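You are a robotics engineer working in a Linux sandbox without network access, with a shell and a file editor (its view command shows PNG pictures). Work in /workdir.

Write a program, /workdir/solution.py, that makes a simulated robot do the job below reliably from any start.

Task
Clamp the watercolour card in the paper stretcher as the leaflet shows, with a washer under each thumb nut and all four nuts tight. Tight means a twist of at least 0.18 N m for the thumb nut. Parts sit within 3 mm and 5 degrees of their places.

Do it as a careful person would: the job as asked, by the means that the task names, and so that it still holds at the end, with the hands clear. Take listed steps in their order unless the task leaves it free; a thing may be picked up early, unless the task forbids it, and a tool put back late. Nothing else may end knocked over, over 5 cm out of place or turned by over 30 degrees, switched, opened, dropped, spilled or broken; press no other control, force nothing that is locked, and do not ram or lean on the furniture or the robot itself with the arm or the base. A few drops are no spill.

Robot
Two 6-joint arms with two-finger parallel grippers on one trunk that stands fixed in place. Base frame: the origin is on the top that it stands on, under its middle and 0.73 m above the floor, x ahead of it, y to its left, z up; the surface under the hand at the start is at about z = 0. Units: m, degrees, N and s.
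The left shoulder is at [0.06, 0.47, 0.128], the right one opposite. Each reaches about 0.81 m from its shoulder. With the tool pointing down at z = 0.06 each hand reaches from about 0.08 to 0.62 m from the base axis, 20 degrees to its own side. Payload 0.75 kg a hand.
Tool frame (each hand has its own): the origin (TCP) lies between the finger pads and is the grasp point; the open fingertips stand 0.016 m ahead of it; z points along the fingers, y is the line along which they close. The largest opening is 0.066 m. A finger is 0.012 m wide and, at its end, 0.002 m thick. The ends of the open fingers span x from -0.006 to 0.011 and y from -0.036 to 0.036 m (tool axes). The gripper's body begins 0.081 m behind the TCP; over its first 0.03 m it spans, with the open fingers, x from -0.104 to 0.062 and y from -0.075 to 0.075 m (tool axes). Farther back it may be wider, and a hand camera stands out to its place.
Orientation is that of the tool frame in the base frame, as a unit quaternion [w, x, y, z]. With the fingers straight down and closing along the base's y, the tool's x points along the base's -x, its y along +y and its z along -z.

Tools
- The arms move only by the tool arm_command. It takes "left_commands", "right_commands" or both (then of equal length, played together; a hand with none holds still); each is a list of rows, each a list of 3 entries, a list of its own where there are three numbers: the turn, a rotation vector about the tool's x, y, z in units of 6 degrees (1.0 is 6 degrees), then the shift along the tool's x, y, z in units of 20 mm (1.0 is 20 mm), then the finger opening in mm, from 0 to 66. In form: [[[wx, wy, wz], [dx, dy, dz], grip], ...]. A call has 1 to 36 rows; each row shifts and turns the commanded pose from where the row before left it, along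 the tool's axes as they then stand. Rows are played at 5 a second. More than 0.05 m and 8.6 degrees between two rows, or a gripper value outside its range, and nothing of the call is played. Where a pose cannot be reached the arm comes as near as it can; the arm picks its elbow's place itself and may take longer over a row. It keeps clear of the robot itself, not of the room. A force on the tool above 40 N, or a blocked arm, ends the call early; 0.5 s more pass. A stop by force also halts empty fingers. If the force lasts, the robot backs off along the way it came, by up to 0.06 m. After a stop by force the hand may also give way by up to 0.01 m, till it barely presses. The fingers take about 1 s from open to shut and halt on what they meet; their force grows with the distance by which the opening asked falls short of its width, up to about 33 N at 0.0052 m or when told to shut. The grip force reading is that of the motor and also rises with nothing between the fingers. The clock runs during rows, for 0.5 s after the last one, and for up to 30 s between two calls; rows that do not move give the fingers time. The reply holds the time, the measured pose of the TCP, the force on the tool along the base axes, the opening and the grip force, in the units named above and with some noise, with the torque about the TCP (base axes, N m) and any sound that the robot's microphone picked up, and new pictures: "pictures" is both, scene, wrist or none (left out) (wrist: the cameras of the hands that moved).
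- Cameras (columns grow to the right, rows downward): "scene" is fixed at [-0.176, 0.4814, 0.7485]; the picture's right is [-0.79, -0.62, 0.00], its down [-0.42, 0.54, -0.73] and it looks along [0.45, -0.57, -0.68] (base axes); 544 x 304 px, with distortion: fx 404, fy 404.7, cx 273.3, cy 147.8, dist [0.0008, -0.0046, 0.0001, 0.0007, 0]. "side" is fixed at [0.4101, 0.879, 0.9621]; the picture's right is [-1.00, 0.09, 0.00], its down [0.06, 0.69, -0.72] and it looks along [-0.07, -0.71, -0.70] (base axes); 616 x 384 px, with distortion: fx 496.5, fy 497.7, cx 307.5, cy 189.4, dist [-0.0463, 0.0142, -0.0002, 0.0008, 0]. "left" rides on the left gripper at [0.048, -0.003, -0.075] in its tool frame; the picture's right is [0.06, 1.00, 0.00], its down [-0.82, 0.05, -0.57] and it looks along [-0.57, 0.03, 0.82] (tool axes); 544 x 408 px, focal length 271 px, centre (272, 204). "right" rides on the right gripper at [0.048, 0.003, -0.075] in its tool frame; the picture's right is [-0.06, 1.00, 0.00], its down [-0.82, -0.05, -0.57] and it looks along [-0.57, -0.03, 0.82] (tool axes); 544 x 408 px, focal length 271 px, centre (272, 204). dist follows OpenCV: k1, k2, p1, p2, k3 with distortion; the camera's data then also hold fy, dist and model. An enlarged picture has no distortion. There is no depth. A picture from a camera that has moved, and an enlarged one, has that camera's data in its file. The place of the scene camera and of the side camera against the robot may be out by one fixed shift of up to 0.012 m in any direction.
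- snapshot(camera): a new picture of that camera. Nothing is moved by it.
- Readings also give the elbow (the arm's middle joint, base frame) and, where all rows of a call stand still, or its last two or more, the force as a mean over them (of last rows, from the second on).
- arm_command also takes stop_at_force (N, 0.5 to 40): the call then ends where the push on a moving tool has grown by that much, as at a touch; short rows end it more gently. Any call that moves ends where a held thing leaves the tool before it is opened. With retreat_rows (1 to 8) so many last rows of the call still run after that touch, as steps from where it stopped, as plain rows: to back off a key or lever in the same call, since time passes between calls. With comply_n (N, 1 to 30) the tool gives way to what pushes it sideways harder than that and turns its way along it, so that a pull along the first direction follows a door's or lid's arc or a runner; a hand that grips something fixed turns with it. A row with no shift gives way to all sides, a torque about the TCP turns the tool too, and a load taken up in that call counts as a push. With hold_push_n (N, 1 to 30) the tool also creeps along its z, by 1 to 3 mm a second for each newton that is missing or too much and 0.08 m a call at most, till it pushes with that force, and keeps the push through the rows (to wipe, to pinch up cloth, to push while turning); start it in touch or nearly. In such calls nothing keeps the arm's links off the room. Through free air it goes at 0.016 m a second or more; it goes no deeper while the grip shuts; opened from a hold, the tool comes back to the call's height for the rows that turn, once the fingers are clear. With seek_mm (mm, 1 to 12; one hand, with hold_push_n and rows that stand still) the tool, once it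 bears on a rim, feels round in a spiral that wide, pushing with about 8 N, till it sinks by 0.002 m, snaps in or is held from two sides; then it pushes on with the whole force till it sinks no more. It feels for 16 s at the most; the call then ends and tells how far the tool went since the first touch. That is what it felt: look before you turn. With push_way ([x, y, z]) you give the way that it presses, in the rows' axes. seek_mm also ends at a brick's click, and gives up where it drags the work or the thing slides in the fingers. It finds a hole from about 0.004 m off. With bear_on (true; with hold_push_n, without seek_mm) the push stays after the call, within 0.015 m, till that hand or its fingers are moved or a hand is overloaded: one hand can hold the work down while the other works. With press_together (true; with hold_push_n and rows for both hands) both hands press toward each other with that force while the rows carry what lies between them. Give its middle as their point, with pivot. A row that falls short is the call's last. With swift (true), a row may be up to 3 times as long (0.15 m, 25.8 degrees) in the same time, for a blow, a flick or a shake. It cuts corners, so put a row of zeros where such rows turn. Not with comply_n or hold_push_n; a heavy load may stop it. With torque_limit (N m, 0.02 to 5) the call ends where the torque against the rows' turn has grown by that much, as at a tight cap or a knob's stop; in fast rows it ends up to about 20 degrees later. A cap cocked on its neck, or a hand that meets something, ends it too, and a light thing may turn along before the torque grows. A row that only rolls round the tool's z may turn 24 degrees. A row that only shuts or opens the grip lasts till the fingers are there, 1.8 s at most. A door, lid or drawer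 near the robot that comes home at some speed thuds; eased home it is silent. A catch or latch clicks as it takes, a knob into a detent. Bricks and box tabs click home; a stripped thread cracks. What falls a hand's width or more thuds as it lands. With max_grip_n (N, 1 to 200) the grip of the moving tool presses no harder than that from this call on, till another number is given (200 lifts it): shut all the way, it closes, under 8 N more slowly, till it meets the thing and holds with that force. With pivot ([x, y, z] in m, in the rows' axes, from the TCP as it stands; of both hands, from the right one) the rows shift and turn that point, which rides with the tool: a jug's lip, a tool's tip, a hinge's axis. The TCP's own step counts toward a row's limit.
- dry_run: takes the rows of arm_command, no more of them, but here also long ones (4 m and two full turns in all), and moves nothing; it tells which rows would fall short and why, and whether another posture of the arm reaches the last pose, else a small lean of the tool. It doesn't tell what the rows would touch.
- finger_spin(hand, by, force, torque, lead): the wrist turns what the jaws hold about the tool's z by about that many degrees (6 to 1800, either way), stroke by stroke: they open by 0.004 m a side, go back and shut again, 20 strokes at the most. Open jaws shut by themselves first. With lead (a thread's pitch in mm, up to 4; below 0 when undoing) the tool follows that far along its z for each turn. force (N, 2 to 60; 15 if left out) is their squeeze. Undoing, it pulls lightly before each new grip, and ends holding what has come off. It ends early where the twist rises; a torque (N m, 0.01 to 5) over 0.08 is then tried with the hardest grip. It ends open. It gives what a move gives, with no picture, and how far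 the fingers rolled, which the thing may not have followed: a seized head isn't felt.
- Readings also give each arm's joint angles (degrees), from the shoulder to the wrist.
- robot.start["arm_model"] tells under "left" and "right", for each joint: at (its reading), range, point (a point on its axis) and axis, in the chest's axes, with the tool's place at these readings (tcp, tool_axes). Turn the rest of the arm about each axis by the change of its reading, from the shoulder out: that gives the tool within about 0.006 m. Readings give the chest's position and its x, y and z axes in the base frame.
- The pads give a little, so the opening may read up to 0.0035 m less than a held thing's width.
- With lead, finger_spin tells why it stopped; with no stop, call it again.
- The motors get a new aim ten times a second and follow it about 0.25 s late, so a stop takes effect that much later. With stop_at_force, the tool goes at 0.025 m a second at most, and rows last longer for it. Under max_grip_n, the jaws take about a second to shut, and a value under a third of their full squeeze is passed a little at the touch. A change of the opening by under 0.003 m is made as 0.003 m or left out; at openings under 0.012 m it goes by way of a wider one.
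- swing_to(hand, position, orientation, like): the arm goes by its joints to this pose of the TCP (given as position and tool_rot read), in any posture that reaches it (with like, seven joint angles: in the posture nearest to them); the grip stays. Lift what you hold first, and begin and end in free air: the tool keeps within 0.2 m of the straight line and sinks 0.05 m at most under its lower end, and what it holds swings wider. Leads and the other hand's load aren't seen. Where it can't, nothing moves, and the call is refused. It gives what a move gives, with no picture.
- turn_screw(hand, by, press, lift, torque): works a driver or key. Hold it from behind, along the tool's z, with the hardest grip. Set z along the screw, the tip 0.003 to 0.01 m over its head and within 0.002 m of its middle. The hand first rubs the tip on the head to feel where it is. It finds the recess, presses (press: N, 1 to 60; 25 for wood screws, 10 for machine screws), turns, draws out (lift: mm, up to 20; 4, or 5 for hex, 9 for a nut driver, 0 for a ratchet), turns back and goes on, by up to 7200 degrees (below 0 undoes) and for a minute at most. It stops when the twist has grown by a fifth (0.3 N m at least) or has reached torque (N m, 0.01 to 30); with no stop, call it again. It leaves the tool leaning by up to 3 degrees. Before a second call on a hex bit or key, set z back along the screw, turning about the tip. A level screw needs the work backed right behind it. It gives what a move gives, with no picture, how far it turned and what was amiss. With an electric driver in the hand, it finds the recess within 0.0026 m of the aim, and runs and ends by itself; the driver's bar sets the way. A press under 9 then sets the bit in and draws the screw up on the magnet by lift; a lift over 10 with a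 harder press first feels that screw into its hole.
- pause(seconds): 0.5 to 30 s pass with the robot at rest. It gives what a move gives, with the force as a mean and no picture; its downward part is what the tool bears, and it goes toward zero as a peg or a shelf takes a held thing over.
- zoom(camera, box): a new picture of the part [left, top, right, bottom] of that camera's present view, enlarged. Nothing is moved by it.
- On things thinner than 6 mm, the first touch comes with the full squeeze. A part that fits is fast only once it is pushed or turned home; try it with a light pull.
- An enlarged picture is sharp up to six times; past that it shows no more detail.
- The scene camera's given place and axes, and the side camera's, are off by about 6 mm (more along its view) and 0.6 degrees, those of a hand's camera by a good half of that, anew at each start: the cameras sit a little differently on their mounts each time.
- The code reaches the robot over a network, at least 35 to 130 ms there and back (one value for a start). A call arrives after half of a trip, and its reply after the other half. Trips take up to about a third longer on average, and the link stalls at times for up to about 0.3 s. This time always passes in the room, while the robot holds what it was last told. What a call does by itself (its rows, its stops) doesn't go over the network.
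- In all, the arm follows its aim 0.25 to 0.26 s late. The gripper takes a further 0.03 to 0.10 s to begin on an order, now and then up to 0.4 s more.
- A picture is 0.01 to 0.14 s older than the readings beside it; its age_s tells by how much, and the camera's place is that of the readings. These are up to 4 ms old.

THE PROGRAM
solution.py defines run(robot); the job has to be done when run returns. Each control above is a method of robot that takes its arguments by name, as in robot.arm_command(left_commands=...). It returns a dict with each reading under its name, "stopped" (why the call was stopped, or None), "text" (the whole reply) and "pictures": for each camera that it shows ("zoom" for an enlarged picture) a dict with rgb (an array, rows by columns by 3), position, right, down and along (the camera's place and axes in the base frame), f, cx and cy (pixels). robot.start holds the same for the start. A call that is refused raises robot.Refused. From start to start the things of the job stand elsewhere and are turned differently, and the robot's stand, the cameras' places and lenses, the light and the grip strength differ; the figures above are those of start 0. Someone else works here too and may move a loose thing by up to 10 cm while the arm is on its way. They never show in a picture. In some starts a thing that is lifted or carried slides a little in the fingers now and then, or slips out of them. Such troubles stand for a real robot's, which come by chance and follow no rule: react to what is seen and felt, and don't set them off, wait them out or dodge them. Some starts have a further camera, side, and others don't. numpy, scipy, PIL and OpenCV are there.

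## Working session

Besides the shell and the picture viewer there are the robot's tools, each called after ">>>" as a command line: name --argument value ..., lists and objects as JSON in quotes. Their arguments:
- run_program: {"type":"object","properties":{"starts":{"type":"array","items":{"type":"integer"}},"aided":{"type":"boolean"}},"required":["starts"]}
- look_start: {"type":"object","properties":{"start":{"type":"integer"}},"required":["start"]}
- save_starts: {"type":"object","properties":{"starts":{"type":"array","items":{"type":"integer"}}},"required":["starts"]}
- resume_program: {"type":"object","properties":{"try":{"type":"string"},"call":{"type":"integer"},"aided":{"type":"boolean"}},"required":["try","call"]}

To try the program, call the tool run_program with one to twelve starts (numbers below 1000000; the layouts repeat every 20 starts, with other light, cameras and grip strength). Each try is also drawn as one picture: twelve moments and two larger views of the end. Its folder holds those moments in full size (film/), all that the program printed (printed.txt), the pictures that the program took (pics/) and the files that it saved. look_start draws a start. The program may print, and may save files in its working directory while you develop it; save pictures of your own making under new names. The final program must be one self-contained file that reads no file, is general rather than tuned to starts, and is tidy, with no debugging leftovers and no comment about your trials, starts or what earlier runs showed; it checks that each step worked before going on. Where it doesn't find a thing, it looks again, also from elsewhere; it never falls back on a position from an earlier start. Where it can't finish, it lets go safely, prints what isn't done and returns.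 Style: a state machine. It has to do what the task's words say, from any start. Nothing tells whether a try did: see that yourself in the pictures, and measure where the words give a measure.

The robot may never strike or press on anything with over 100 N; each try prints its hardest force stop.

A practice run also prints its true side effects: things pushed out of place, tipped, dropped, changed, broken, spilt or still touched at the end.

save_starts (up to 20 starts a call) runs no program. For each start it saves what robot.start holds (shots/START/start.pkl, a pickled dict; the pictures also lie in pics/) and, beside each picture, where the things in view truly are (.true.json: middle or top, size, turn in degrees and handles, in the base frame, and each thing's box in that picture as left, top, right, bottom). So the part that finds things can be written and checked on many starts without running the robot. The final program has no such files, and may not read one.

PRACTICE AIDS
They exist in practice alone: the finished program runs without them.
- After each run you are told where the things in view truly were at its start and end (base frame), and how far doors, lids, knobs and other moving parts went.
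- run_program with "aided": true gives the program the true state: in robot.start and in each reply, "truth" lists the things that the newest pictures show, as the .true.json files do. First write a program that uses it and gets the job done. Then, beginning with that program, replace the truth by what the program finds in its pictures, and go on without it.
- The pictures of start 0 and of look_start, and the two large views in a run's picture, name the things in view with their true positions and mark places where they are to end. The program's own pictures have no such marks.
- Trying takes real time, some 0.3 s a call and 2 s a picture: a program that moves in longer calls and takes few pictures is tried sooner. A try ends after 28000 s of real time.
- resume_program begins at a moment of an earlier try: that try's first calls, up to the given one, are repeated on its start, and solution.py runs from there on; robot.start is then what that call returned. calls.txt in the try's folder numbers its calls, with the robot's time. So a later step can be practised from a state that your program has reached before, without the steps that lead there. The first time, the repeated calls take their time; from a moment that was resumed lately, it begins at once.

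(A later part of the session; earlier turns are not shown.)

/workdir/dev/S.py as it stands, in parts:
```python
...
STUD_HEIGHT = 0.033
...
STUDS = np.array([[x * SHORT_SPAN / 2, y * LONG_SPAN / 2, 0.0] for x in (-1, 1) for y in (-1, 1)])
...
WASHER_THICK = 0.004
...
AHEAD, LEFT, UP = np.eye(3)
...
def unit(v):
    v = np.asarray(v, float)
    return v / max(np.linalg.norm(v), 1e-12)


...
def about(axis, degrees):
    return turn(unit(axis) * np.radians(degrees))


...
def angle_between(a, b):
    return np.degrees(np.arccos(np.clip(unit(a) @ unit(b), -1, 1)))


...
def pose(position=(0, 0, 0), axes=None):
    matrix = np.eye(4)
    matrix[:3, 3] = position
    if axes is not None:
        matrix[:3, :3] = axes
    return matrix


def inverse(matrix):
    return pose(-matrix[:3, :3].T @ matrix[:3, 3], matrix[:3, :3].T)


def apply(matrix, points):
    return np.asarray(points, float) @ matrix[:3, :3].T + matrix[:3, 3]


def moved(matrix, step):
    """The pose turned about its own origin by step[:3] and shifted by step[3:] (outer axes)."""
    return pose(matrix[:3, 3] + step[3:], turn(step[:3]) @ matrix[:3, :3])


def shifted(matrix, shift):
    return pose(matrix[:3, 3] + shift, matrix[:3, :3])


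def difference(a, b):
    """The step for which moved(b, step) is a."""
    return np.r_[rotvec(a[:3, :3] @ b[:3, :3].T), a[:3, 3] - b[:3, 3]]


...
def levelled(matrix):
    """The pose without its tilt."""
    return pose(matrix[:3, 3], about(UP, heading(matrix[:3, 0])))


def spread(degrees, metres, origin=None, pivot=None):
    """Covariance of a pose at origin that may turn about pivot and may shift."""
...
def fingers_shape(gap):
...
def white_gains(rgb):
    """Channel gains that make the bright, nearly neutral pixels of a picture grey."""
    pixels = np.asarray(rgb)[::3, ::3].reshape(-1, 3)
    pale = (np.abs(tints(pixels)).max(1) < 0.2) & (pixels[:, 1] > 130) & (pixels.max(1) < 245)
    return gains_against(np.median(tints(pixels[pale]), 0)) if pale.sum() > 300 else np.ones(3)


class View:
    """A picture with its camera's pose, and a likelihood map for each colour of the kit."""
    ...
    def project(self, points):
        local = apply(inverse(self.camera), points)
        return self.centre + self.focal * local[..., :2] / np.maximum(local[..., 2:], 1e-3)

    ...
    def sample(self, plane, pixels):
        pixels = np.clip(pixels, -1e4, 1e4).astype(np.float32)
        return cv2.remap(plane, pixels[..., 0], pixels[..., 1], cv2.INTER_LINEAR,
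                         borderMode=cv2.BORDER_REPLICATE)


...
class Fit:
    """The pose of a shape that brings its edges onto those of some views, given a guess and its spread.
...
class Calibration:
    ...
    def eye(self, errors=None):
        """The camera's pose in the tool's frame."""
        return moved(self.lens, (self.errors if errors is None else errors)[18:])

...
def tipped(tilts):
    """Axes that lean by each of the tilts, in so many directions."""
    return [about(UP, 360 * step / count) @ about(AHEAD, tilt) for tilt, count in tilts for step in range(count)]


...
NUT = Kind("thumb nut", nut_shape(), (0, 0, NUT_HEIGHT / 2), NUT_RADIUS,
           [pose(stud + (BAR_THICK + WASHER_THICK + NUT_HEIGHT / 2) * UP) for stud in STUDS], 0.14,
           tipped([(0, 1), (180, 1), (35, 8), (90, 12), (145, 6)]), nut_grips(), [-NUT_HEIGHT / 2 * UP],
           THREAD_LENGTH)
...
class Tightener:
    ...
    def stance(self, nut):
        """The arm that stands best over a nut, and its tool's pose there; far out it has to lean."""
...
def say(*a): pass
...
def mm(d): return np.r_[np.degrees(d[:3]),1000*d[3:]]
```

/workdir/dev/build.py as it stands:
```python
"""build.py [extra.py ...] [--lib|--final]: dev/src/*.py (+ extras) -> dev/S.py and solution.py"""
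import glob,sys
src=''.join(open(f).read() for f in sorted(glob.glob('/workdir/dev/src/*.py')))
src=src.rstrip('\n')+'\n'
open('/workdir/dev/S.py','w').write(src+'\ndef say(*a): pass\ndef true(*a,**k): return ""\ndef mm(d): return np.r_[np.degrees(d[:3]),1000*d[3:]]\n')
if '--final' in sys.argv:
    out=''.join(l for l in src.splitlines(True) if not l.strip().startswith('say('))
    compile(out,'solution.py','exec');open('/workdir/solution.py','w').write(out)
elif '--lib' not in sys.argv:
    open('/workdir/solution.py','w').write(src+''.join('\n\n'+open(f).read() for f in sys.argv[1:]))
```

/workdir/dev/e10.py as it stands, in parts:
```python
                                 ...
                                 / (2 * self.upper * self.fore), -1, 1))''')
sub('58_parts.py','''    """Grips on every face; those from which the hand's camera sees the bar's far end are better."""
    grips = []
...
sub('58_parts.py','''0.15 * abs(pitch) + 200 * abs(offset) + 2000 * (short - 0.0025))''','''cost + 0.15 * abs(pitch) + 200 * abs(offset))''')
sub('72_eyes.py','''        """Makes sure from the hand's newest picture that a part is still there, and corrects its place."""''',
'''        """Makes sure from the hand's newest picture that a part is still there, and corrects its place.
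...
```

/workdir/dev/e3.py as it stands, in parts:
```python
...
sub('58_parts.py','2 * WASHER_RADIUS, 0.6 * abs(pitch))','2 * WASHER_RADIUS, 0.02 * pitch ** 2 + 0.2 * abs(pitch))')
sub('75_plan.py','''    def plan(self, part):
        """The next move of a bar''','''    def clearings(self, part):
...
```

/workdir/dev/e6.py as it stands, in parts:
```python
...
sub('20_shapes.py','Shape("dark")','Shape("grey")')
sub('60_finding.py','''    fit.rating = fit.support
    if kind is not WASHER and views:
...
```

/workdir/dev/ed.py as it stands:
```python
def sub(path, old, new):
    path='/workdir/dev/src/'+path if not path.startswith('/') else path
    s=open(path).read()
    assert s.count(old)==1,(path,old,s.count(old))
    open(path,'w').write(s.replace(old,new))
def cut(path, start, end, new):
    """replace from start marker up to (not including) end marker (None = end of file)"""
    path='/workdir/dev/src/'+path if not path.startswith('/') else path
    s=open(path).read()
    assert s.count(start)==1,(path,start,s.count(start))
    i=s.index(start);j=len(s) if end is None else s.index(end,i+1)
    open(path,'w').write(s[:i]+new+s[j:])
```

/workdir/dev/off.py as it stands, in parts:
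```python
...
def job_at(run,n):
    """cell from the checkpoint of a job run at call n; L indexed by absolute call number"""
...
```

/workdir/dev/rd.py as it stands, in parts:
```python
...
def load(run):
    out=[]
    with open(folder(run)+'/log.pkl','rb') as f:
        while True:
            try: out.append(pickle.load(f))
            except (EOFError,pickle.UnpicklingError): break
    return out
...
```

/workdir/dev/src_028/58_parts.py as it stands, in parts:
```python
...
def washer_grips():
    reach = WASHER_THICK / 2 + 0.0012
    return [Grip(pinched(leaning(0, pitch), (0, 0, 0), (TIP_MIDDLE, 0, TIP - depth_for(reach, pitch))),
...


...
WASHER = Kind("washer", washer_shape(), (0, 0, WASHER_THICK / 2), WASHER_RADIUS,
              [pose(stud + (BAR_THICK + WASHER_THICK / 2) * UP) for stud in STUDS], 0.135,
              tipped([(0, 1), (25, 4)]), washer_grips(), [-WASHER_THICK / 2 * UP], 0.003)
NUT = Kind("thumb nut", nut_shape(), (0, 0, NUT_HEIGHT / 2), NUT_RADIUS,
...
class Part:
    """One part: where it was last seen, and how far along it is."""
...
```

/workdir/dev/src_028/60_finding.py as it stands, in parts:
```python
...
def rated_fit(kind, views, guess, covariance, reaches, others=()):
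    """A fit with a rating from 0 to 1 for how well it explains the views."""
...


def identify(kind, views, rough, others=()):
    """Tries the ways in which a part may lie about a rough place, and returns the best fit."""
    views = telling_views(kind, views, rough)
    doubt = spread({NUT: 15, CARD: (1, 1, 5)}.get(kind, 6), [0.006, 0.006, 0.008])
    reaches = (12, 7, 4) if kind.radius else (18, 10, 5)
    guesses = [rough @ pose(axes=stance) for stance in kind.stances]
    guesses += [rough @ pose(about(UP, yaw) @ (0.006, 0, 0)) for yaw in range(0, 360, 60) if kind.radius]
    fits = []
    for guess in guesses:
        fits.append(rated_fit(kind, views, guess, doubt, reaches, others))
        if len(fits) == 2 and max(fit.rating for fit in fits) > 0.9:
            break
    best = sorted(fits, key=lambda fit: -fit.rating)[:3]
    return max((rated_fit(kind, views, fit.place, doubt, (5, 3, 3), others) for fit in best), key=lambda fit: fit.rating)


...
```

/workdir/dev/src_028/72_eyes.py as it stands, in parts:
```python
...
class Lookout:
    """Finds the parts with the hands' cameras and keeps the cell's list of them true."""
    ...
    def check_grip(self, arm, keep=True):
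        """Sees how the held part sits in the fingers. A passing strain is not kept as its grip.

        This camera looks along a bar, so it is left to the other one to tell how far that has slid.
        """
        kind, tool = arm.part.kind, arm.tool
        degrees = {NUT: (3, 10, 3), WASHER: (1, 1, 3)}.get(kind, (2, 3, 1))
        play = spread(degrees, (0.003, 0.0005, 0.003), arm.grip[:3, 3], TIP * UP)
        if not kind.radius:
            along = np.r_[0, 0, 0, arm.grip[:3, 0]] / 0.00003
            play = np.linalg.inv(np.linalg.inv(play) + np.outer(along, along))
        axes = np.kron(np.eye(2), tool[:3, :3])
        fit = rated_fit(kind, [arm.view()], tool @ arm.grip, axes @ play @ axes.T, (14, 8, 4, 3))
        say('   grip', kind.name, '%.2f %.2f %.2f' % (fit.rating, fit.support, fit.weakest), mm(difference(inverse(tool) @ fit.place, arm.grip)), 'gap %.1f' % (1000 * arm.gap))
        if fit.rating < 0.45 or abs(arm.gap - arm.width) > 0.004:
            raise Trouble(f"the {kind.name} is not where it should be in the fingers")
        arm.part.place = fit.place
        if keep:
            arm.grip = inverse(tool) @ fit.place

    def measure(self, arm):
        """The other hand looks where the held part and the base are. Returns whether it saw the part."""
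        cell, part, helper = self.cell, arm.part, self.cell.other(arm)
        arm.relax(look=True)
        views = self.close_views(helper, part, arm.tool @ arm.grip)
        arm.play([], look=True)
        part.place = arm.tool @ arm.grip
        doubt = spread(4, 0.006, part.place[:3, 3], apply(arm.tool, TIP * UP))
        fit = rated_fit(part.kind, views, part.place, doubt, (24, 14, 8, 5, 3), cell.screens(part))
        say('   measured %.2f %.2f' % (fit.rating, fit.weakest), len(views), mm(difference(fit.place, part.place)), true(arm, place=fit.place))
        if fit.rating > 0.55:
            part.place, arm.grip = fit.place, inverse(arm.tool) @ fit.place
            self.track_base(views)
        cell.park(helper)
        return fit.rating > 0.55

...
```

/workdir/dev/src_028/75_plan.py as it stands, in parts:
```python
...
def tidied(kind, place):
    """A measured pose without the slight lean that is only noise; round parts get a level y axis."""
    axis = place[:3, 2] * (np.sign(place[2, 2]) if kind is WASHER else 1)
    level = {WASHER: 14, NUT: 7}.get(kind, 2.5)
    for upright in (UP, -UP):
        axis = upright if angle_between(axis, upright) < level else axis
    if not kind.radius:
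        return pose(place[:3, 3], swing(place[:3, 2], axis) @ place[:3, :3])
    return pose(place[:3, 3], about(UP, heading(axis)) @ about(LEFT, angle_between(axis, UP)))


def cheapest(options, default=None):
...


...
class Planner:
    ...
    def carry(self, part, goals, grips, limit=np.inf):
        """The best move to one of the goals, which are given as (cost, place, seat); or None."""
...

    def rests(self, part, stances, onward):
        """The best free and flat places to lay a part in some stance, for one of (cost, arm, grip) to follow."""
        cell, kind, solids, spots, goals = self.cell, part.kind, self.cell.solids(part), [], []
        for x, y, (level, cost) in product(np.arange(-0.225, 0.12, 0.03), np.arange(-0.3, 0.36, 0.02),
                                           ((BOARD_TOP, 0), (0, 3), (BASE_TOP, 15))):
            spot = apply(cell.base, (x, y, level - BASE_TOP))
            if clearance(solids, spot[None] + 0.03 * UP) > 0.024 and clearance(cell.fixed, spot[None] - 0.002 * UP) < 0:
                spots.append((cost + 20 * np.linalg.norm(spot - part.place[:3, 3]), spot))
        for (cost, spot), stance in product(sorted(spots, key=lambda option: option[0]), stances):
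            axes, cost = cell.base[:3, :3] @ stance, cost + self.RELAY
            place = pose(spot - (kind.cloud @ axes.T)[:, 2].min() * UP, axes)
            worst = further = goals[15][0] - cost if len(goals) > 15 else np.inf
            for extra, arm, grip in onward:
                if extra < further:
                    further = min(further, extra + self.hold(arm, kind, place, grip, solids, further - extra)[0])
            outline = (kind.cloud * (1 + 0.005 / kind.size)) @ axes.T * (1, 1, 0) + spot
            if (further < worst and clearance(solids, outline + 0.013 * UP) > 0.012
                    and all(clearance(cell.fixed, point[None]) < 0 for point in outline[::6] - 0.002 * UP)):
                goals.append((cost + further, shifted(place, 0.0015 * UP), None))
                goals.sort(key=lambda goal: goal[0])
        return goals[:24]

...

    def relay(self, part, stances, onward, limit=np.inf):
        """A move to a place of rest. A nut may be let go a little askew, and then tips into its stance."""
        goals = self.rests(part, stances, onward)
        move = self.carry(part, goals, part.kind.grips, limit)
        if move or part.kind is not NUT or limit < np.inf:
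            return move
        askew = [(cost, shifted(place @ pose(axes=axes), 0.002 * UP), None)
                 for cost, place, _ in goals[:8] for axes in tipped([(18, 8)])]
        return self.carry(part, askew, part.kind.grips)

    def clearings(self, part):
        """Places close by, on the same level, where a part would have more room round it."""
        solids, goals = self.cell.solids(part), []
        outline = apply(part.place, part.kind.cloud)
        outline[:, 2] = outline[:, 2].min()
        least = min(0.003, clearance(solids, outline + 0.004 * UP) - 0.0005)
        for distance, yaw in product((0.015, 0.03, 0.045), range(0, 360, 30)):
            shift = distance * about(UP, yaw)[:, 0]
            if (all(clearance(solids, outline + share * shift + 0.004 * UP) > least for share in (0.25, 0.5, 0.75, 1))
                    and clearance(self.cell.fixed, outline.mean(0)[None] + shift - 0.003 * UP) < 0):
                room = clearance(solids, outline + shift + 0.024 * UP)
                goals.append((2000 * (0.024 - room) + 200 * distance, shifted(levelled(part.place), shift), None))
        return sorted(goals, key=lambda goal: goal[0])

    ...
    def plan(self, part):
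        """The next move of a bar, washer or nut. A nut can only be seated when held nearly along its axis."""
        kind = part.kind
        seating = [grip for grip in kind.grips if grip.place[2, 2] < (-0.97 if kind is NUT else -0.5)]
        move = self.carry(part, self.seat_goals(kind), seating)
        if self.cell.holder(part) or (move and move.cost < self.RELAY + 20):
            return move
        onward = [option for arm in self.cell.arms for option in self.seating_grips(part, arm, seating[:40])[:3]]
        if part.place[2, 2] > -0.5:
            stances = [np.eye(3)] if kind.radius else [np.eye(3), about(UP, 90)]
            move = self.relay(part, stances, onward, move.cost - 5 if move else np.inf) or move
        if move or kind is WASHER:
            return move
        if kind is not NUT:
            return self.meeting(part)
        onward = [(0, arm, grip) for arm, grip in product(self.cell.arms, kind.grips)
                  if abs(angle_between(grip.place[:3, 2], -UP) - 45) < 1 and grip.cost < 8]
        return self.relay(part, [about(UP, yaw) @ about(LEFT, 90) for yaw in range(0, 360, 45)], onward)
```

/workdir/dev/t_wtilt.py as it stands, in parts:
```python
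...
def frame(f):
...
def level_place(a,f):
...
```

```bash
cd /workdir/dev && cat > e14.py <<'E'
from ed import *
sub('75_plan.py','def rests(self, part, stances, onward):','def rests(self, part, stances, onward, count=24):')
sub('75_plan.py','worst = further = goals[15][0] - cost if len(goals) > 15 else np.inf','worst = further = goals[count - 1][0] - cost if len(goals) >= count else np.inf')
sub('75_plan.py','return goals[:24]','return goals[:count]')
cut('75_plan.py','    def relay(self','    def clearings','''    def relay(self, part, stances, onward, limit=np.inf):
        """A move to a place of rest, if need be a far one. A nut may be let go a little askew, and then tips into its stance."""
        goals = self.rests(part, stances, onward)
        move = self.carry(part, goals, part.kind.grips, limit)
        if move or limit < np.inf:
            return move
        move = self.carry(part, self.rests(part, stances, onward, 120), part.kind.grips)
        if move or part.kind is not NUT:
            return move
        askew = [(cost, shifted(place @ pose(axes=axes), 0.002 * UP), None)
                 for cost, place, _ in goals[:8] for axes in tipped([(18, 8)])]
        return self.carry(part, askew, part.kind.grips)

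''')
sub('75_plan.py','''        return self.relay(part, [about(UP, yaw) @ about(LEFT, 90) for yaw in range(0, 360, 45)], onward)
''','''        stances = [about(UP, yaw) @ about(LEFT, 90) for yaw in range(0, 360, 45)]
        return self.relay(part, [axes for axes in stances if angle_between(axes[:, 2], part.place[:3, 2]) > 30], onward)
''')
E
python3 e14.py; python3 build.py --lib; python3 t_chain.py 028_start75 794 0 0 & python3 t_chain.py 028_start65 $(ls ../runs/028_start65/ck_* | sed 's/.*ck_//; s/_.*//' | sort -n | tail -3 | head -1) 1 22 > /tmp/c1.txt; wait; cat /tmp/c1.txt
```

```text
(254,228) t90 h0: l p45 (340,5) t0 > r p-5 (269,-166) t0 3s
(254,228) t90 h45: l p45 (340,5) t0 > r p-5 (269,-166) t0 3s
(254,228) t90 h90: l p-45 (367,-116) t0 > r p0 (269,-166) t0 3s
(254,228) t90 h135: l p-50 (222,68) t0 > r p10 (269,-166) t0 3s
(254,228) t90 h180: l p90 (255,227) t90 > l p-50 (339,-55) t0 > r p0 (269,-166) t0 9s
(254,228) t90 h-135: l p50 (340,5) t0 > r p-5 (269,-166) t0 2s
(254,228) t90 h-90: r p40 (274,-254) t0 > r p0 (269,-166) t0 1s
(254,228) t90 h-45: l p-90 (255,227) t90 > r p40 (274,-254) t0 > r p0 (269,-166) t0 5s
(329,192) t90 h-18: l p-105 (289,143) t90 > l p40 (259,163) t0 > l p-10 (446,-25) t0 10s
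(499,54) t90 h-165: NONE 23s
(238,-289) t90 h-174: r p55 (229,43) t18 > l p-10 (446,-25) t0 7s
(237,-383) t0 h0: r p10 (446,-25) t0 1s
(254,34) t180 h-180: l p135 (289,143) t90 > l p40 (259,163) t0 > l p-10 (446,-25) t0 6s
(226,-231) t90 h93: l p60 (259,23) t18 > l p-10 (446,-25) t0 4s
(175,-263) t90 h113: r p-55 (259,23) t18 > l p-10 (446,-25) t0 4s
(163,-89) t180 h-180: l p130 (289,143) t90 > l p40 (259,163) t0 > l p-10 (446,-25) t0 8s
(246,129) t90 h45: l p45 (289,203) t0 > l p-10 (446,-25) t0 1s
(222,126) t180 h-180: l p-140 (259,143) t90 > l p40 (229,163) t0 > l p-10 (446,-25) t0 6s
(322,205) t0 h0: l p-10 (446,-25) t0 0s
(140,-202) t90 h94: r p55 (229,23) t18 > l p-10 (446,-25) t0 4s
(144,-114) t90 h172: r p110 (258,-417) t90 > r p-45 (259,143) t0 > l p-10 (446,-25) t0 9s
(243,90) t0 h0: l p-10 (446,-25) t0 0s
(500,-59) t90 h-81: r p60 (438,-318) t90 > r p45 (408,-418) t0 > r p10 (446,-25) t0 11s
(327,-300) t90 h-102: r p-50 (259,143) t0 > l p-10 (446,-25) t0 1s
(306,196) t180 h-180: l p-140 (289,143) t90 > l p40 (259,163) t0 > l p-10 (446,-25) t0 6s
(270,-330) t0 h0: r p10 (446,-25) t0 1s
(234,-211) t180 h-180: r p-140 (258,-417) t90 > r p-45 (259,143) t0 > l p-10 (446,-25) t0 9s
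(164,-255) t90 h149: r p90 (258,-417) t90 > r p-45 (259,143) t0 > l p-10 (446,-25) t0 9s
(170,200) t0 h0: l p-10 (446,-25) t0 0s
(184,-151) t0 h0: r p10 (446,-25) t0 1s
```

```bash
cd /workdir/dev && cat > e15.py <<'E'
from ed import *
# washer: level unless clearly not
sub('60_finding.py','''    """Tries the ways in which a part may lie about a rough place, and returns the best fit."""''',
'''    """Tries the ways in which a part may lie about a rough place, and returns the best fit.

    A washer's lean hardly shows, so it counts as level unless that fits clearly worse.
    """''')
sub('60_finding.py','''    return max((rated_fit(kind, views, fit.place, doubt, (5, 3, 3), others) for fit in best), key=lambda fit: fit.rating)
''','''    best = max((rated_fit(kind, views, fit.place, doubt, (5, 3, 3), others) for fit in best), key=lambda fit: fit.rating)
    if kind is not WASHER:
        return best
    level = rated_fit(kind, views, levelled(best.place), spread(0.5, 0.005), (7, 4, 3), others)
    return level if level.rating > best.rating - 0.08 else best
''')
sub('75_plan.py','level = {WASHER: 14, NUT: 7}.get(kind, 2.5)','level = 7 if kind.radius else 2.5')
sub('58_parts.py','tipped([(0, 1), (25, 4)]), washer_grips()','tipped([(0, 1), (25, 4), (70, 6)]), washer_grips()')
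# grip check with tilt hypotheses
sub('72_eyes.py','''        This camera looks along a bar, so it is left to the other one to tell how far that has slid.
        """
        kind, tool = arm.part.kind, arm.tool
''','''        This camera looks along a bar, so it is left to the other one to tell how far that has slid.
        A washer is tried at several tilts; shadows easily make it look rounder than it is, but not flatter.
        """
        kind, tool, view = arm.part.kind, arm.tool, arm.view()
''')
sub('72_eyes.py','''        axes = np.kron(np.eye(2), tool[:3, :3])
        fit = rated_fit(kind, [arm.view()], tool @ arm.grip, axes @ play @ axes.T, (14, 8, 4, 3))
''','''        axes, fits = np.kron(np.eye(2), tool[:3, :3]), []
        for tilt in (0, 10, 20, 32, -10, -20) if kind is WASHER else [0]:
            guess = tool @ moved(arm.grip, np.radians([0, tilt, 0, 0, 0, 0]))
            fit = rated_fit(kind, [view], guess, axes @ play @ axes.T, (14, 8, 4, 3))
            fits.append((max(0.003 * tilt, -0.012 * tilt) - fit.support, fit))
        _, fit = cheapest(fits)
''')
sub('72_eyes.py','''    def measure(self, arm):''','''    def sees_stud(self, arm):
        """Whether a stud stands out over the held washer in the hand's newest picture; it is far the brighter."""
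        view, place = arm.view(), arm.part.place
        rim, tip = WASHER.cloud[::2] * (1, 1, 0), self.cell.base[2, 3] + STUD_HEIGHT - place[2, 3]
        stud = np.concatenate([0.15 * rim + (tip - down) * UP for down in (0, 0.001, 0.002)])
        stud, face = (np.median(view.sample(view.image[..., 1], view.project(apply(place, points))[None])) + 5
                      for points in (stud, 0.7 * rim + WASHER_THICK / 2 * UP))
        say('   stud %.2f' % (stud / face), '%.1f' % (1000 * tip))
        return stud > 1.5 * face

    def measure(self, arm):''')
E
python3 e15.py; python3 build.py --lib; cat > t_wstud2.py <<'E'
from t_wtilt import *
log=[];S.say=lambda *a: log.append(a)
pos,neg,tl=[],[],[]
for f in F:
    if f['tilt']>2: continue
    if f['run'] not in cells: frame(f)
    cell=cells[f['run']];q=apply(inverse(cell.base),f['centre']);h=STUD_HEIGHT-q[2]
    near=np.linalg.norm(STUDS[:,:2]-q[:2],axis=1).min()<0.006
    if not(near and h>0.005 or f['i']%4==0): continue
    a,v=frame(f);P=level_place(a,f);a.view=lambda shot=None,v=v:v
    a.part=Part(WASHER,P);a.grip=inverse(a.tool)@P;a.width=0.02;lo=Lookout(cell)
    try: lo.check_grip(a,False)
    except Trouble: print('trouble',f['run'],f['i'])
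    tl.append(angle_between(a.part.place[:3,2],UP));b=cell.base
    if near and (h>0.005 or h<-0.002):
        if h<0: cell.base=pose((0,0,a.part.place[2,3]+0.009-STUD_HEIGHT))
        lo.sees_stud(a);(pos if h>0 else neg).append(float(log[-1][0].split()[1]));cell.base=b
    del a.view;a.part=None
print('tilts',np.histogram(tl,[0,5,15,25,40])[0]);print('pos',len(pos),np.sort(pos)[:8]);print('neg',len(neg),np.sort(neg)[-12:])
E
time python3 t_wstud2.py
```

```text
tilts [319   4   0   0]
pos 69 [1.78 1.99 2.01 2.09 2.14 2.28 2.44 2.45]
neg 161 [1.35 1.37 1.4  1.46 1.47 1.48 1.49 1.52 1.77 1.79 1.91 5.59]
real	0m53.058s
user	0m50.765s
sys	0m1.989s
```

```bash
cd /workdir/dev && sed -i 's/return stud > 1.5 \* face/return stud > 1.6 * face/' src/72_eyes.py && python3 build.py --lib && cat > t_w113.py <<'E'
from off import *
import json
S.say=lambda *a: print(*a)
for run,side,ns,pitch in(('029_start113','left',(285,286,290,297,298,299,329,342),-8),('029_start101','right',(461,464,468,470,471,472,473,503,505),4)):
    cell=job_at('028_start75',264);a=getattr(cell,side);lo=Lookout(cell)
    g=min(WASHER.grips,key=lambda g:abs(np.degrees(np.arctan2(g.place[0,2],-g.place[2,2]))-pitch));print('grip',g.place[:3,2],g.place[:3,3]*1000)
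    a.grip=g.place;a.width=0.02;a.gap=0.0187;a.part=Part(WASHER,None)
    for n in ns:
        p=json.load(open(f'/workdir/runs/{run}/pics/{n}_{side}.json'));p['rgb']=cv2.imread(f'/workdir/runs/{run}/pics/{n}_{side}.png')[...,::-1].copy()
        a.picture=p;a.gains=white_gains(cv2.imread(f'/workdir/runs/{run}/pics/000_{side}.png')[...,::-1])
        if n in(329,503): a.grip=g.place
        print(n,end='')
        try: lo.check_grip(a,n in(285,286,290,329,461,464,503))
        except Trouble as t: print(t)
        b=cell.base;cell.base=pose((0,0,a.part.place[2,3]+0.009-STUD_HEIGHT));lo.sees_stud(a);cell.base=b
E
python3 t_w113.py | paste - - | cut -c1-170
```

```text
grip [-0.14  0.   -0.99] [ 3.    0.   13.47]	285   grip washer 0.46 0.33 0.18 [ 0.28 19.98 -0.04 -0.32  0.44 -0.94] gap 18.7
   stud 1.11 9.0	286   grip washer 0.47 0.39 0.36 [ 0.95 20.04 -3.29 -1.3  -0.08 -0.9 ] gap 18.7
   stud 3.08 9.0	290   grip washer 0.45 0.51 0.22 [-0.03 10.11  0.13  1.32 -0.03 -0.83] gap 18.7
   stud 2.95 9.0	297   grip washer 0.43 0.48 0.19 [-0.04  0.09  0.48  0.27 -0.01 -0.5 ] gap 18.7
the washer is not where it should be in the fingers	   stud 3.18 9.0
298   grip washer 0.47 0.48 0.20 [-0.02  0.09  0.15  0.33 -0.03 -0.55] gap 18.7	   stud 3.13 9.0
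299   grip washer 0.46 0.44 0.20 [ 0.    0.02  0.09 -0.26  0.02  0.92] gap 18.7	   stud 3.13 9.0
329   grip washer 0.48 0.31 0.22 [ 0.17 10.02  0.25 -1.18  0.35 -2.27] gap 18.7	   stud 1.89 9.0
342   grip washer 0.48 0.32 0.23 [ 0.27 10.18 -1.05 -1.63 -0.11 -0.22] gap 18.7	   stud 1.48 9.0
grip [ 0.07  0.   -1.  ] [ 3.    0.   13.14]	461   grip washer 0.26 0.22 0.11 [0.1  0.06 0.62 2.34 0.35 1.37] gap 18.7
the washer is not where it should be in the fingers	Traceback (most recent call last):
  File "/workdir/dev/t_w113.py", line 15, in <module>
    b=cell.base;cell.base=pose((0,0,a.part.place[2,3]+0.009-STUD_HEIGHT));lo.sees_stud(a);cell.base=b
                                    ~~~~~~~~~~~~^^^^^
TypeError: 'NoneType' object is not subscriptable
```

```bash
cd /workdir/dev && python3 - <<'E'
s=open('t_w113.py').read()
s=s.replace("        if n in(329,503)","""        if n==ns[0]:
            q=json.load(open(f'/workdir/runs/{run}/pics/000_{side}.json'));q['rgb']=cv2.imread(f'/workdir/runs/{run}/pics/000_{side}.png')[...,::-1].copy()
            eye=a.calibration.eye();fit=Fit([View(q,a.gains,eye)],fingers_shape(0.0659),np.eye(4),spread(1,0.004),(16,8,4,3));print('fingers',fit.support,mm(difference(fit.place,np.eye(4))));print()
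            a.calibration.eye=lambda *x,e=inverse(fit.place)@eye:e
        if n in(329,503)""").replace("except Trouble as t: print(t)","except Trouble as t: a.part.place=a.tool@a.grip")
open('t_w113.py','w').write(s)
E
python3 t_w113.py | cut -c1-120 | tr '\n' '|' | sed 's/|   stud/   stud/g' | tr '|' '\n'
```

```text
grip [-0.14  0.   -0.99] [ 3.    0.   13.47]
fingers 0.7050345649260388 [ 0.55 -0.07  1.58 -3.05 -1.29 -2.18]

285   grip washer 0.64 0.40 0.30 [ 0.24 20.1  -1.28  0.99 -0.51 -0.69] gap 18.7   stud 2.71 9.0
286   grip washer 0.63 0.44 0.28 [ 0.26  0.28 -2.36 -0.15 -0.48  0.62] gap 18.7   stud 3.10 9.0
290   grip washer 0.62 0.46 0.25 [ 0.2   0.41 -2.03  0.12 -0.52 -0.11] gap 18.7   stud 3.35 9.0
297   grip washer 0.69 0.56 0.27 [-0.22  0.15 -2.5  -2.03 -1.24  3.35] gap 18.7   stud 3.54 9.0
298   grip washer 0.66 0.53 0.34 [ 0.32  0.17 -2.06  0.45 -0.31 -0.53] gap 18.7   stud 3.23 9.0
299   grip washer 0.74 0.60 0.32 [-0.28 -0.19 -3.09 -1.4  -1.46  2.43] gap 18.7   stud 3.63 9.0
329   grip washer 0.57 0.35 0.29 [ 0.04  9.89 -0.83  0.35 -0.42  1.37] gap 18.7   stud 1.02 9.0
342   grip washer 0.55 0.40 0.36 [-0.03  0.04 -0.48  1.03 -0.27  1.71] gap 18.7   stud 0.82 9.0
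grip [ 0.07  0.   -1.  ] [ 3.    0.   13.14]
fingers 0.5974369897779586 [-1.03 -0.08  0.87  2.53 -3.04  6.63]

461   grip washer 0.73 0.82 0.74 [-0.48  0.66 -3.97  2.78 -2.28 -4.69] gap 18.7   stud 0.83 9.0
464   grip washer 0.75 0.79 0.64 [-0.08  0.54 -0.2   0.34 -0.06 -0.69] gap 18.7   stud 0.80 9.0
468   grip washer 0.86 0.84 0.73 [-0.06  0.43 -0.01  0.03  0.01 -0.09] gap 18.7   stud 0.73 9.0
470   grip washer 0.77 0.85 0.71 [-0.01  0.44 -0.01  0.06  0.01 -0.12] gap 18.7   stud 0.84 9.0
471   grip washer 0.79 0.86 0.80 [ 0.45  9.21  0.19  0.76  0.2  -1.84] gap 18.7   stud 0.93 9.0
472   grip washer 0.83 0.85 0.76 [-0.02 11.18 -0.04 -0.53  0.02  0.77] gap 18.7   stud 1.11 9.0
473   grip washer 0.74 0.84 0.76 [ 0.2  33.01 -0.39 -0.24 -0.02 -0.33] gap 18.7   stud 3.97 9.0
503   grip washer 0.82 0.90 0.86 [ 0.86 19.79 -4.75  5.61 -2.23 -5.44] gap 18.7   stud 1.37 9.0
505   grip washer 0.71 0.80 0.74 [ 0.07  0.08 -0.34  0.18 -0.07 -0.41] gap 18.7   stud 4.00 9.0
```

```bash
cd /workdir/dev && cat > e16.py <<'E'
from ed import *
cut('72_eyes.py','    def sees_stud(self, arm):','    def measure(self, arm):','''    def sees_stud(self, arm):
        """Whether a stud stands out in front of the held washer in the hand's newest picture; it is far the brighter."""
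        view, place = arm.view(), arm.part.place
        sight = unit(apply(inverse(place), view.camera[:3, 3]))
        behind = -sight * (1, 1, 0) * min(0.005 / sight[2], 0.0045 / np.hypot(*sight[:2]))
        rim = WASHER.cloud[1::2] * (1, 1, 0)
        stud, face = (np.median(view.sample(view.image[..., 1], view.project(apply(place, points + WASHER_THICK / 2 * UP))[None])) + 5
                      for points in (behind + 0.13 * rim, 0.7 * rim))
        say('   stud %.2f' % (stud / face))
        return stud > 1.6 * face

''')
E
python3 e16.py; python3 build.py --lib; sed -i 's/spread(1,0.004),(16,8,4,3))/spread(0.2,0.004),(24,16,8,4,3))/' t_w113.py; python3 t_w113.py | cut -c1-120 | tr '\n' '|' | sed 's/|   stud/   stud/g' | tr '|' '\n' & python3 t_wstud2.py > /tmp/ws.txt; wait; cat /tmp/ws.txt
```

```text
grip [-0.14  0.   -0.99] [ 3.    0.   13.47]
fingers 0.9824514644193048 [ 0.29 -0.06 -0.25 -6.71 -4.74  8.17]

285   grip washer 0.95 0.90 0.85 [-0.06 18.53  0.05  0.18 -0.06 -3.06] gap 18.7   stud 1.15
286   grip washer 0.98 0.96 0.93 [-0.04 -0.8   0.24 -0.05  0.02  0.33] gap 18.7   stud 1.10
290   grip washer 0.97 0.97 0.95 [ 0.04 -0.36 -0.17 -0.26 -0.01  0.46] gap 18.7   stud 1.15
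297   grip washer 0.94 0.96 0.93 [ 0.07 -0.31 -0.25 -0.26  0.    0.43] gap 18.7   stud 1.12
298   grip washer 0.97 0.95 0.90 [ 0.12 -0.33 -0.46 -0.15  0.01  0.25] gap 18.7   stud 1.11
299   grip washer 0.96 0.93 0.90 [ 0.06 -0.16 -0.17 -0.01  0.02  0.01] gap 18.7   stud 1.06
329   grip washer 0.91 0.88 0.79 [-0.32  0.06  0.37 -0.54 -0.01  0.63] gap 18.7   stud 0.97
342   grip washer 0.75 0.63 0.55 [-0.16 -0.13  0.19  0.13 -0.01 -0.28] gap 18.7   stud 5.16
grip [ 0.07  0.   -1.  ] [ 3.    0.   13.14]
fingers 0.916019153542158 [-0.28  0.22  0.16  5.18 -5.13 -1.63]

461   grip washer 0.77 0.82 0.66 [-0.22  0.69 -0.47  0.42 -0.22  2.98] gap 18.7   stud 0.66
464   grip washer 0.80 0.80 0.63 [-0.16  0.51  0.08  0.1   0.09 -0.2 ] gap 18.7   stud 0.52
468   grip washer 0.90 0.86 0.72 [-0.15  0.42 -0.04  0.01  0.02 -0.06] gap 18.7   stud 0.58
470   grip washer 0.81 0.85 0.67 [-0.11  0.38 -0.05 -0.01  0.01  0.  ] gap 18.7   stud 0.56
471   grip washer 0.83 0.87 0.75 [ 0.14  9.28  0.4   0.75  0.26 -1.82] gap 18.7   stud 0.60
472   grip washer 0.84 0.81 0.68 [-0.28 11.08 -0.   -0.53 -0.1   0.77] gap 18.7   stud 0.79
473   grip washer 0.77 0.84 0.78 [-0.34 33.06  0.52 -0.2  -0.06 -0.41] gap 18.7   stud 1.19
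503   grip washer 0.86 0.91 0.84 [ 0.5  19.95 -0.74  3.2   0.03  2.23] gap 18.7   stud 1.38
505   grip washer 0.77 0.82 0.75 [-0.14  0.09  0.36  0.15  0.04 -0.33] gap 18.7   stud 4.27
tilts [319   4   0   0]
pos 69 [2.06 2.29 2.42 2.52 2.64 2.66 2.67 2.72]
neg 161 [1.26 1.26 1.26 1.28 1.3  1.32 1.37 1.55 1.89 2.01 2.76 6.18]
```

```bash
cd /workdir; wc -l dev/src/*; cat dev/src/80_hands.py
```

```text
    65 dev/src/00_head.py
   100 dev/src/10_geometry.py
   204 dev/src/20_shapes.py
   251 dev/src/30_vision.py
   132 dev/src/40_kinematics.py
   231 dev/src/50_arm.py
    39 dev/src/55_room.py
   111 dev/src/58_parts.py
   141 dev/src/60_finding.py
   224 dev/src/70_cell.py
   226 dev/src/72_eyes.py
   188 dev/src/75_plan.py
   220 dev/src/80_hands.py
   128 dev/src/82_card.py
   102 dev/src/85_nuts.py
   194 dev/src/90_job.py
  2556 total
# ---------------------------------------------------------------- taking and placing

class StudSearch:
    """A cloud of the ways in which the aim at the studs may be off; each dab that fails thins it out."""

    def __init__(self, mouths):
        self.steps = np.random.default_rng(0).normal(size=(400, 6)) * (0, 0, np.radians(0.3), 0.0009, 0.0009, 0)
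        self.steps[0] = 0
        self.spots = (self.steps[:, None, 3:] + np.cross(self.steps[:, None, :3], mouths))[..., :2]
        self.weights = np.ones(len(self.steps))
        self.tried = False

    def chances(self, offsets):
        return 0.04 + 0.86 * ramp(np.linalg.norm(self.spots - offsets[:, :2], axis=2), 0.0013, 0.0004)

    def learn(self, track, entered):
        """Takes in where the mouths were during a dab, and which of them went on."""
        chances = np.max([self.chances(offsets) for offsets in track], 0)
        self.weights *= np.where(entered, chances, 1 - chances).prod(1)
        self.tried = True

    def aim(self):
        return self.steps[np.argmax([self.weights @ self.chances(spot).prod(1) for spot in self.spots]) * self.tried]


class Handler:
    """The moves of a hand with a bar, a washer or a nut."""

    TIPS = np.array([TIP * UP])
    DABS = 15
    DABS_PER_LOOK = 5

    def __init__(self, cell, lookout, planner):
        self.cell, self.lookout, self.planner = cell, lookout, planner

    def take(self, part, move):
        """Takes a part from where it lies, or from the other hand."""
        cell, arm, grip = self.cell, move.arm, move.grip
        giver = cell.holder(part)

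        def grasp(back=0.0):
            tool = part.place @ move.twin @ inverse(grip.place)
            return shifted(tool, back * way_out(tool))

        arm.opening = grip.width + FINGER_ROOM
        cell.travel(arm, arm.reach(grasp(HOVER)), look=True, rest=2)
        self.lookout.confirm(arm, part)
        arm.glide(grasp(0.012), look=True)
        arm.settle(grasp(0.012), self.TIPS, 0.0015, 0.003)
        self.lookout.confirm(arm, part)
        arm.glide(grasp(), free=False, look=True)
        arm.settle(grasp(), self.TIPS, 0.002, 0.0012, tries=4)
        say('   at grasp', mm(difference(arm.tool, grasp())), arm.force)
        self.lookout.confirm(arm, part)
        held = inverse(arm.tool) @ part.place @ move.twin
        arm.set_fingers(0.0)
        say('   shut gap %.1f' % (1000 * arm.gap))
        if not -0.004 < arm.gap - grip.width < 0.003:
            raise Trouble(f"the fingers missed the {part.kind.name}")
        if giver:
            self.release(giver)
        arm.part, arm.grip, arm.width = part, pose(held[:3, 3] * (1, 0, 1), grip.place[:3, :3]), grip.width
        over_base = cell.on_base(part) and not giver
        arm.rise((HOVER + 0.015 * over_base) * way_out(arm.tool), look=True, rest=2)
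        self.lookout.check_grip(arm)
        say(true(arm, 'lifted'))

    def bring(self, arm, goal, rise):
        """Takes the held part to some height over a place. Returns the twin that suits the arm there."""
        kind = arm.part.kind
        for spare, solids in ((0.002, self.cell.solids()), (0.006, self.cell.solids()), (0.006, self.cell.fixed[:1])):
            _, twin = self.planner.hold(arm, kind, shifted(goal, spare * UP), Grip(arm.grip, arm.width), solids, rise=rise - spare)
            if twin is not None:
                self.cell.travel(arm, arm.reach(shifted(goal @ twin, rise * UP) @ inverse(arm.grip)), look=True, rest=2)
                return twin
        raise Trouble(f"the {kind.name} cannot be put there as it is held")

    def lower(self, arm, place, keep=False):
        """Moves the held part to a place. Returns where its mouths are then."""
        arm.glide(place @ inverse(arm.grip), stride=0.005, free=False, look=True)
        self.lookout.check_grip(arm, keep)
        say('   lower', mm(difference(arm.part.place, place)), arm.force, true(arm, place=arm.part.place))
        return apply(arm.part.place, arm.part.kind.mouths)

    def take_aim(self, arm, spot):
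        """Hovers over a spot of the base and looks. Returns where this hand's camera will see the part at that spot."""
        cell, part = self.cell, arm.part
        self.lower(arm, shifted(cell.base @ spot, 0.012 * UP), keep=True)
        if part.kind.radius or not self.lookout.measure(arm):
            self.lookout.track_base([arm.view()], arm)
            return cell.base @ spot
        measured = part.place
        self.lookout.check_grip(arm)
        return moved(cell.base @ spot, difference(part.place, measured) * (0, 0, 1, 1, 1, 0))

    def find_studs(self, arm, spot):
        """Dabs the held part down from the spot where its mouths are level with the studs' tips, till it goes on."""
        kind = arm.part.kind
        search = StudSearch(kind.mouths @ (self.cell.base @ spot)[:3, :3].T)
        for attempt in range(self.DABS):
            if attempt % self.DABS_PER_LOOK == 0:
                goal = self.take_aim(arm, spot)
                search.weights **= 0.5
            aim, tips = moved(goal, search.aim()), apply(goal, kind.mouths)
            say('   dab', attempt, mm(search.aim()))
            self.lower(arm, shifted(aim, 0.006 * UP), keep=True)
            over = shifted(aim, 0.003 * UP) @ inverse(arm.grip)
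            arm.glide(over, stride=0.005, look=True)
            arm.settle(over, apply(arm.grip, kind.mouths), 0.0005, 0.0012)
            say('   over', mm(difference(arm.tool, over)), arm.force)
            track = [apply(arm.tool @ arm.grip, kind.mouths) - tips]
            for depth, least in ((0.0035, 0.001), (0.0065, 0.0035)):
                track.append(self.lower(arm, shifted(aim, -depth * UP)) - tips)
                if track[-1][:, 2].max() > -least:
                    search.learn(track, track[-1][:, 2] < -least - 0.001)
                    break
            else:
                return aim
        raise Trouble(f"the {kind.name} does not go onto its stud")

    def thread_on(self, arm, seat):
        """Lowers the held part over its studs, as far as it slides.

        A long bar is drawn outward to make room for the short ones, before it comes down on the card.
        """
        cell, kind = self.cell, arm.part.kind
        home = kind.seats[seat]
        rise = STUD_HEIGHT - apply(home, kind.mouths)[0, 2]
        twin = self.bring(arm, cell.base @ home, rise + 0.012)
        self.lookout.check_grip(arm)
        goal = shifted(self.find_studs(arm, shifted(home @ twin, rise * UP)), (kind.drop - rise) * UP)
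        outward = unit((goal[:3, 3] - cell.base[:3, 3]) * (1, 1, 0))
        with suppress(Trouble):
            if kind is SHORT_BAR:
                self.ease_in(arm, goal, outward)
            elif kind is LONG_BAR:
                for out, height in ((0, 0.008), (0.0025, 0.006), (0.0025, 0.001)):
                    self.lower(arm, shifted(goal, out * outward + height * UP))
            else:
                self.lower(arm, goal)
        if arm.part:
            self.release(arm)

    def ease_in(self, arm, goal, outward):
        """Lowers a short bar past the long bars' steps. Where it catches, it is levelled and leant another way."""
        floor = apply(goal, SHORT_BAR.mouths)[0, 2]
        for along, out in ((0, 0.0015), (0.002, 0.002), (-0.002, 0.002), (0, 0.0035), (0.0035, 0.003), (-0.0035, 0.003)):
            aim = shifted(goal, along * goal[:3, 0] + out * outward)
            for _ in range(2):
                self.lower(arm, shifted(aim, (BAR_THICK / 2 + 0.003) * UP), keep=True)
            if self.lower(arm, aim)[:, 2].max() < floor + 0.004:
                return

    def drag(self, part, goals):
        """Presses the open fingertips on a part and drags it to one of the goals."""
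        move = self.planner.dragging(part, goals)
        if move is None:
            raise Trouble(f"neither hand can get at the {part.kind.name}")
        arm, above = move.arm, part.place @ move.twin @ inverse(move.grip.place)
        arm.opening = move.grip.width + FINGER_ROOM
        tips = np.array([(0, side * arm.opening / 2, TIP) for side in (-1, 1)])
        self.cell.travel(arm, arm.reach(shifted(above, HOVER * UP)))
        arm.glide(above, look=True)
        arm.settle(above, tips, 0.002)
        arm.glide(shifted(above, -0.009 * UP), stride=0.004, free=False, look=True)
        end = moved(arm.tool, np.r_[0, 0, difference(move.goal, part.place)[2:5], -0.004])
        say('   touch', mm(difference(arm.tool, above)), arm.force)
        arm.glide(end, stride=0.003, free=False, look=True)
        arm.settle(end, tips, 0.0008, 0.01, tries=4, push=2 * TOUCH)
        say('   dragged', mm(difference(arm.tool, end)), arm.force)
        part.place = move.goal
        arm.rise(HOVER * UP, rest=0)

    def put_down(self, arm, goal):
        twin = self.bring(arm, goal, HOVER)
        with suppress(Trouble):
            self.lookout.check_grip(arm)
        if self.cell.room_for(arm, goal @ twin @ inverse(arm.grip)) < -0.003:
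            raise Trouble(f"there is no room for the hand as it holds the {arm.part.kind.name}")
        for rise in (0.008, 0.0):
            tool = shifted(goal @ twin, rise * UP) @ inverse(arm.grip)
            arm.glide(tool, free=rise > 0, look=True)
            arm.settle(tool, self.TIPS, 0.003, 0.002, tries=2)
        say(true(arm, 'put down'))
        self.release(arm)

    def lay_aside(self, arm):
        """Lays the held part on a free spot, on the face that is turned away from the hand."""
        if arm.tool[2, 3] < 0.1:
            arm.rise(HOVER * UP, rest=0)
        back = -arm.grip[2, :3]
        face = np.sign(back) * (np.abs(back) == np.abs(back).max())
        stances = [about(UP, yaw) @ swing(face, UP) for yaw in range(0, 360, 90)]
        goals = self.planner.rests(arm.part, stances, [(0, arm, Grip(arm.grip, arm.width))])
        if not goals:
            raise Trouble(f"there is no room to lay the {arm.part.kind.name} down")
        self.put_down(arm, goals[0][1])

    def let_down(self, arm):
        """Lowers the held part where it is till it touches, and lets go of it."""
        height = apply(arm.tool @ arm.grip, arm.part.kind.cloud)[:, 2].min()
        with suppress(Trouble):
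            arm.glide(shifted(arm.tool, -height * UP), free=False, stop_at_force=8)
        if arm.part:
            self.release(arm)

    def release(self, arm):
        arm.part.place, arm.part = arm.tool @ arm.grip, None
        arm.relax(rest=0)
        arm.set_fingers(arm.width + FINGER_ROOM)
        arm.rise(HOVER * way_out(arm.tool), rest=0)

    def withdraw(self, arm):
        """Lifts an empty hand out of the things, once its fingers are free of them."""
        if arm.tool[2, 3] < 0.11:
            if arm.opening == 0 and arm.gap > 0.002:
                arm.set_fingers(arm.gap + FINGER_ROOM)
            arm.rise(HOVER * way_out(arm.tool), rest=0)
```

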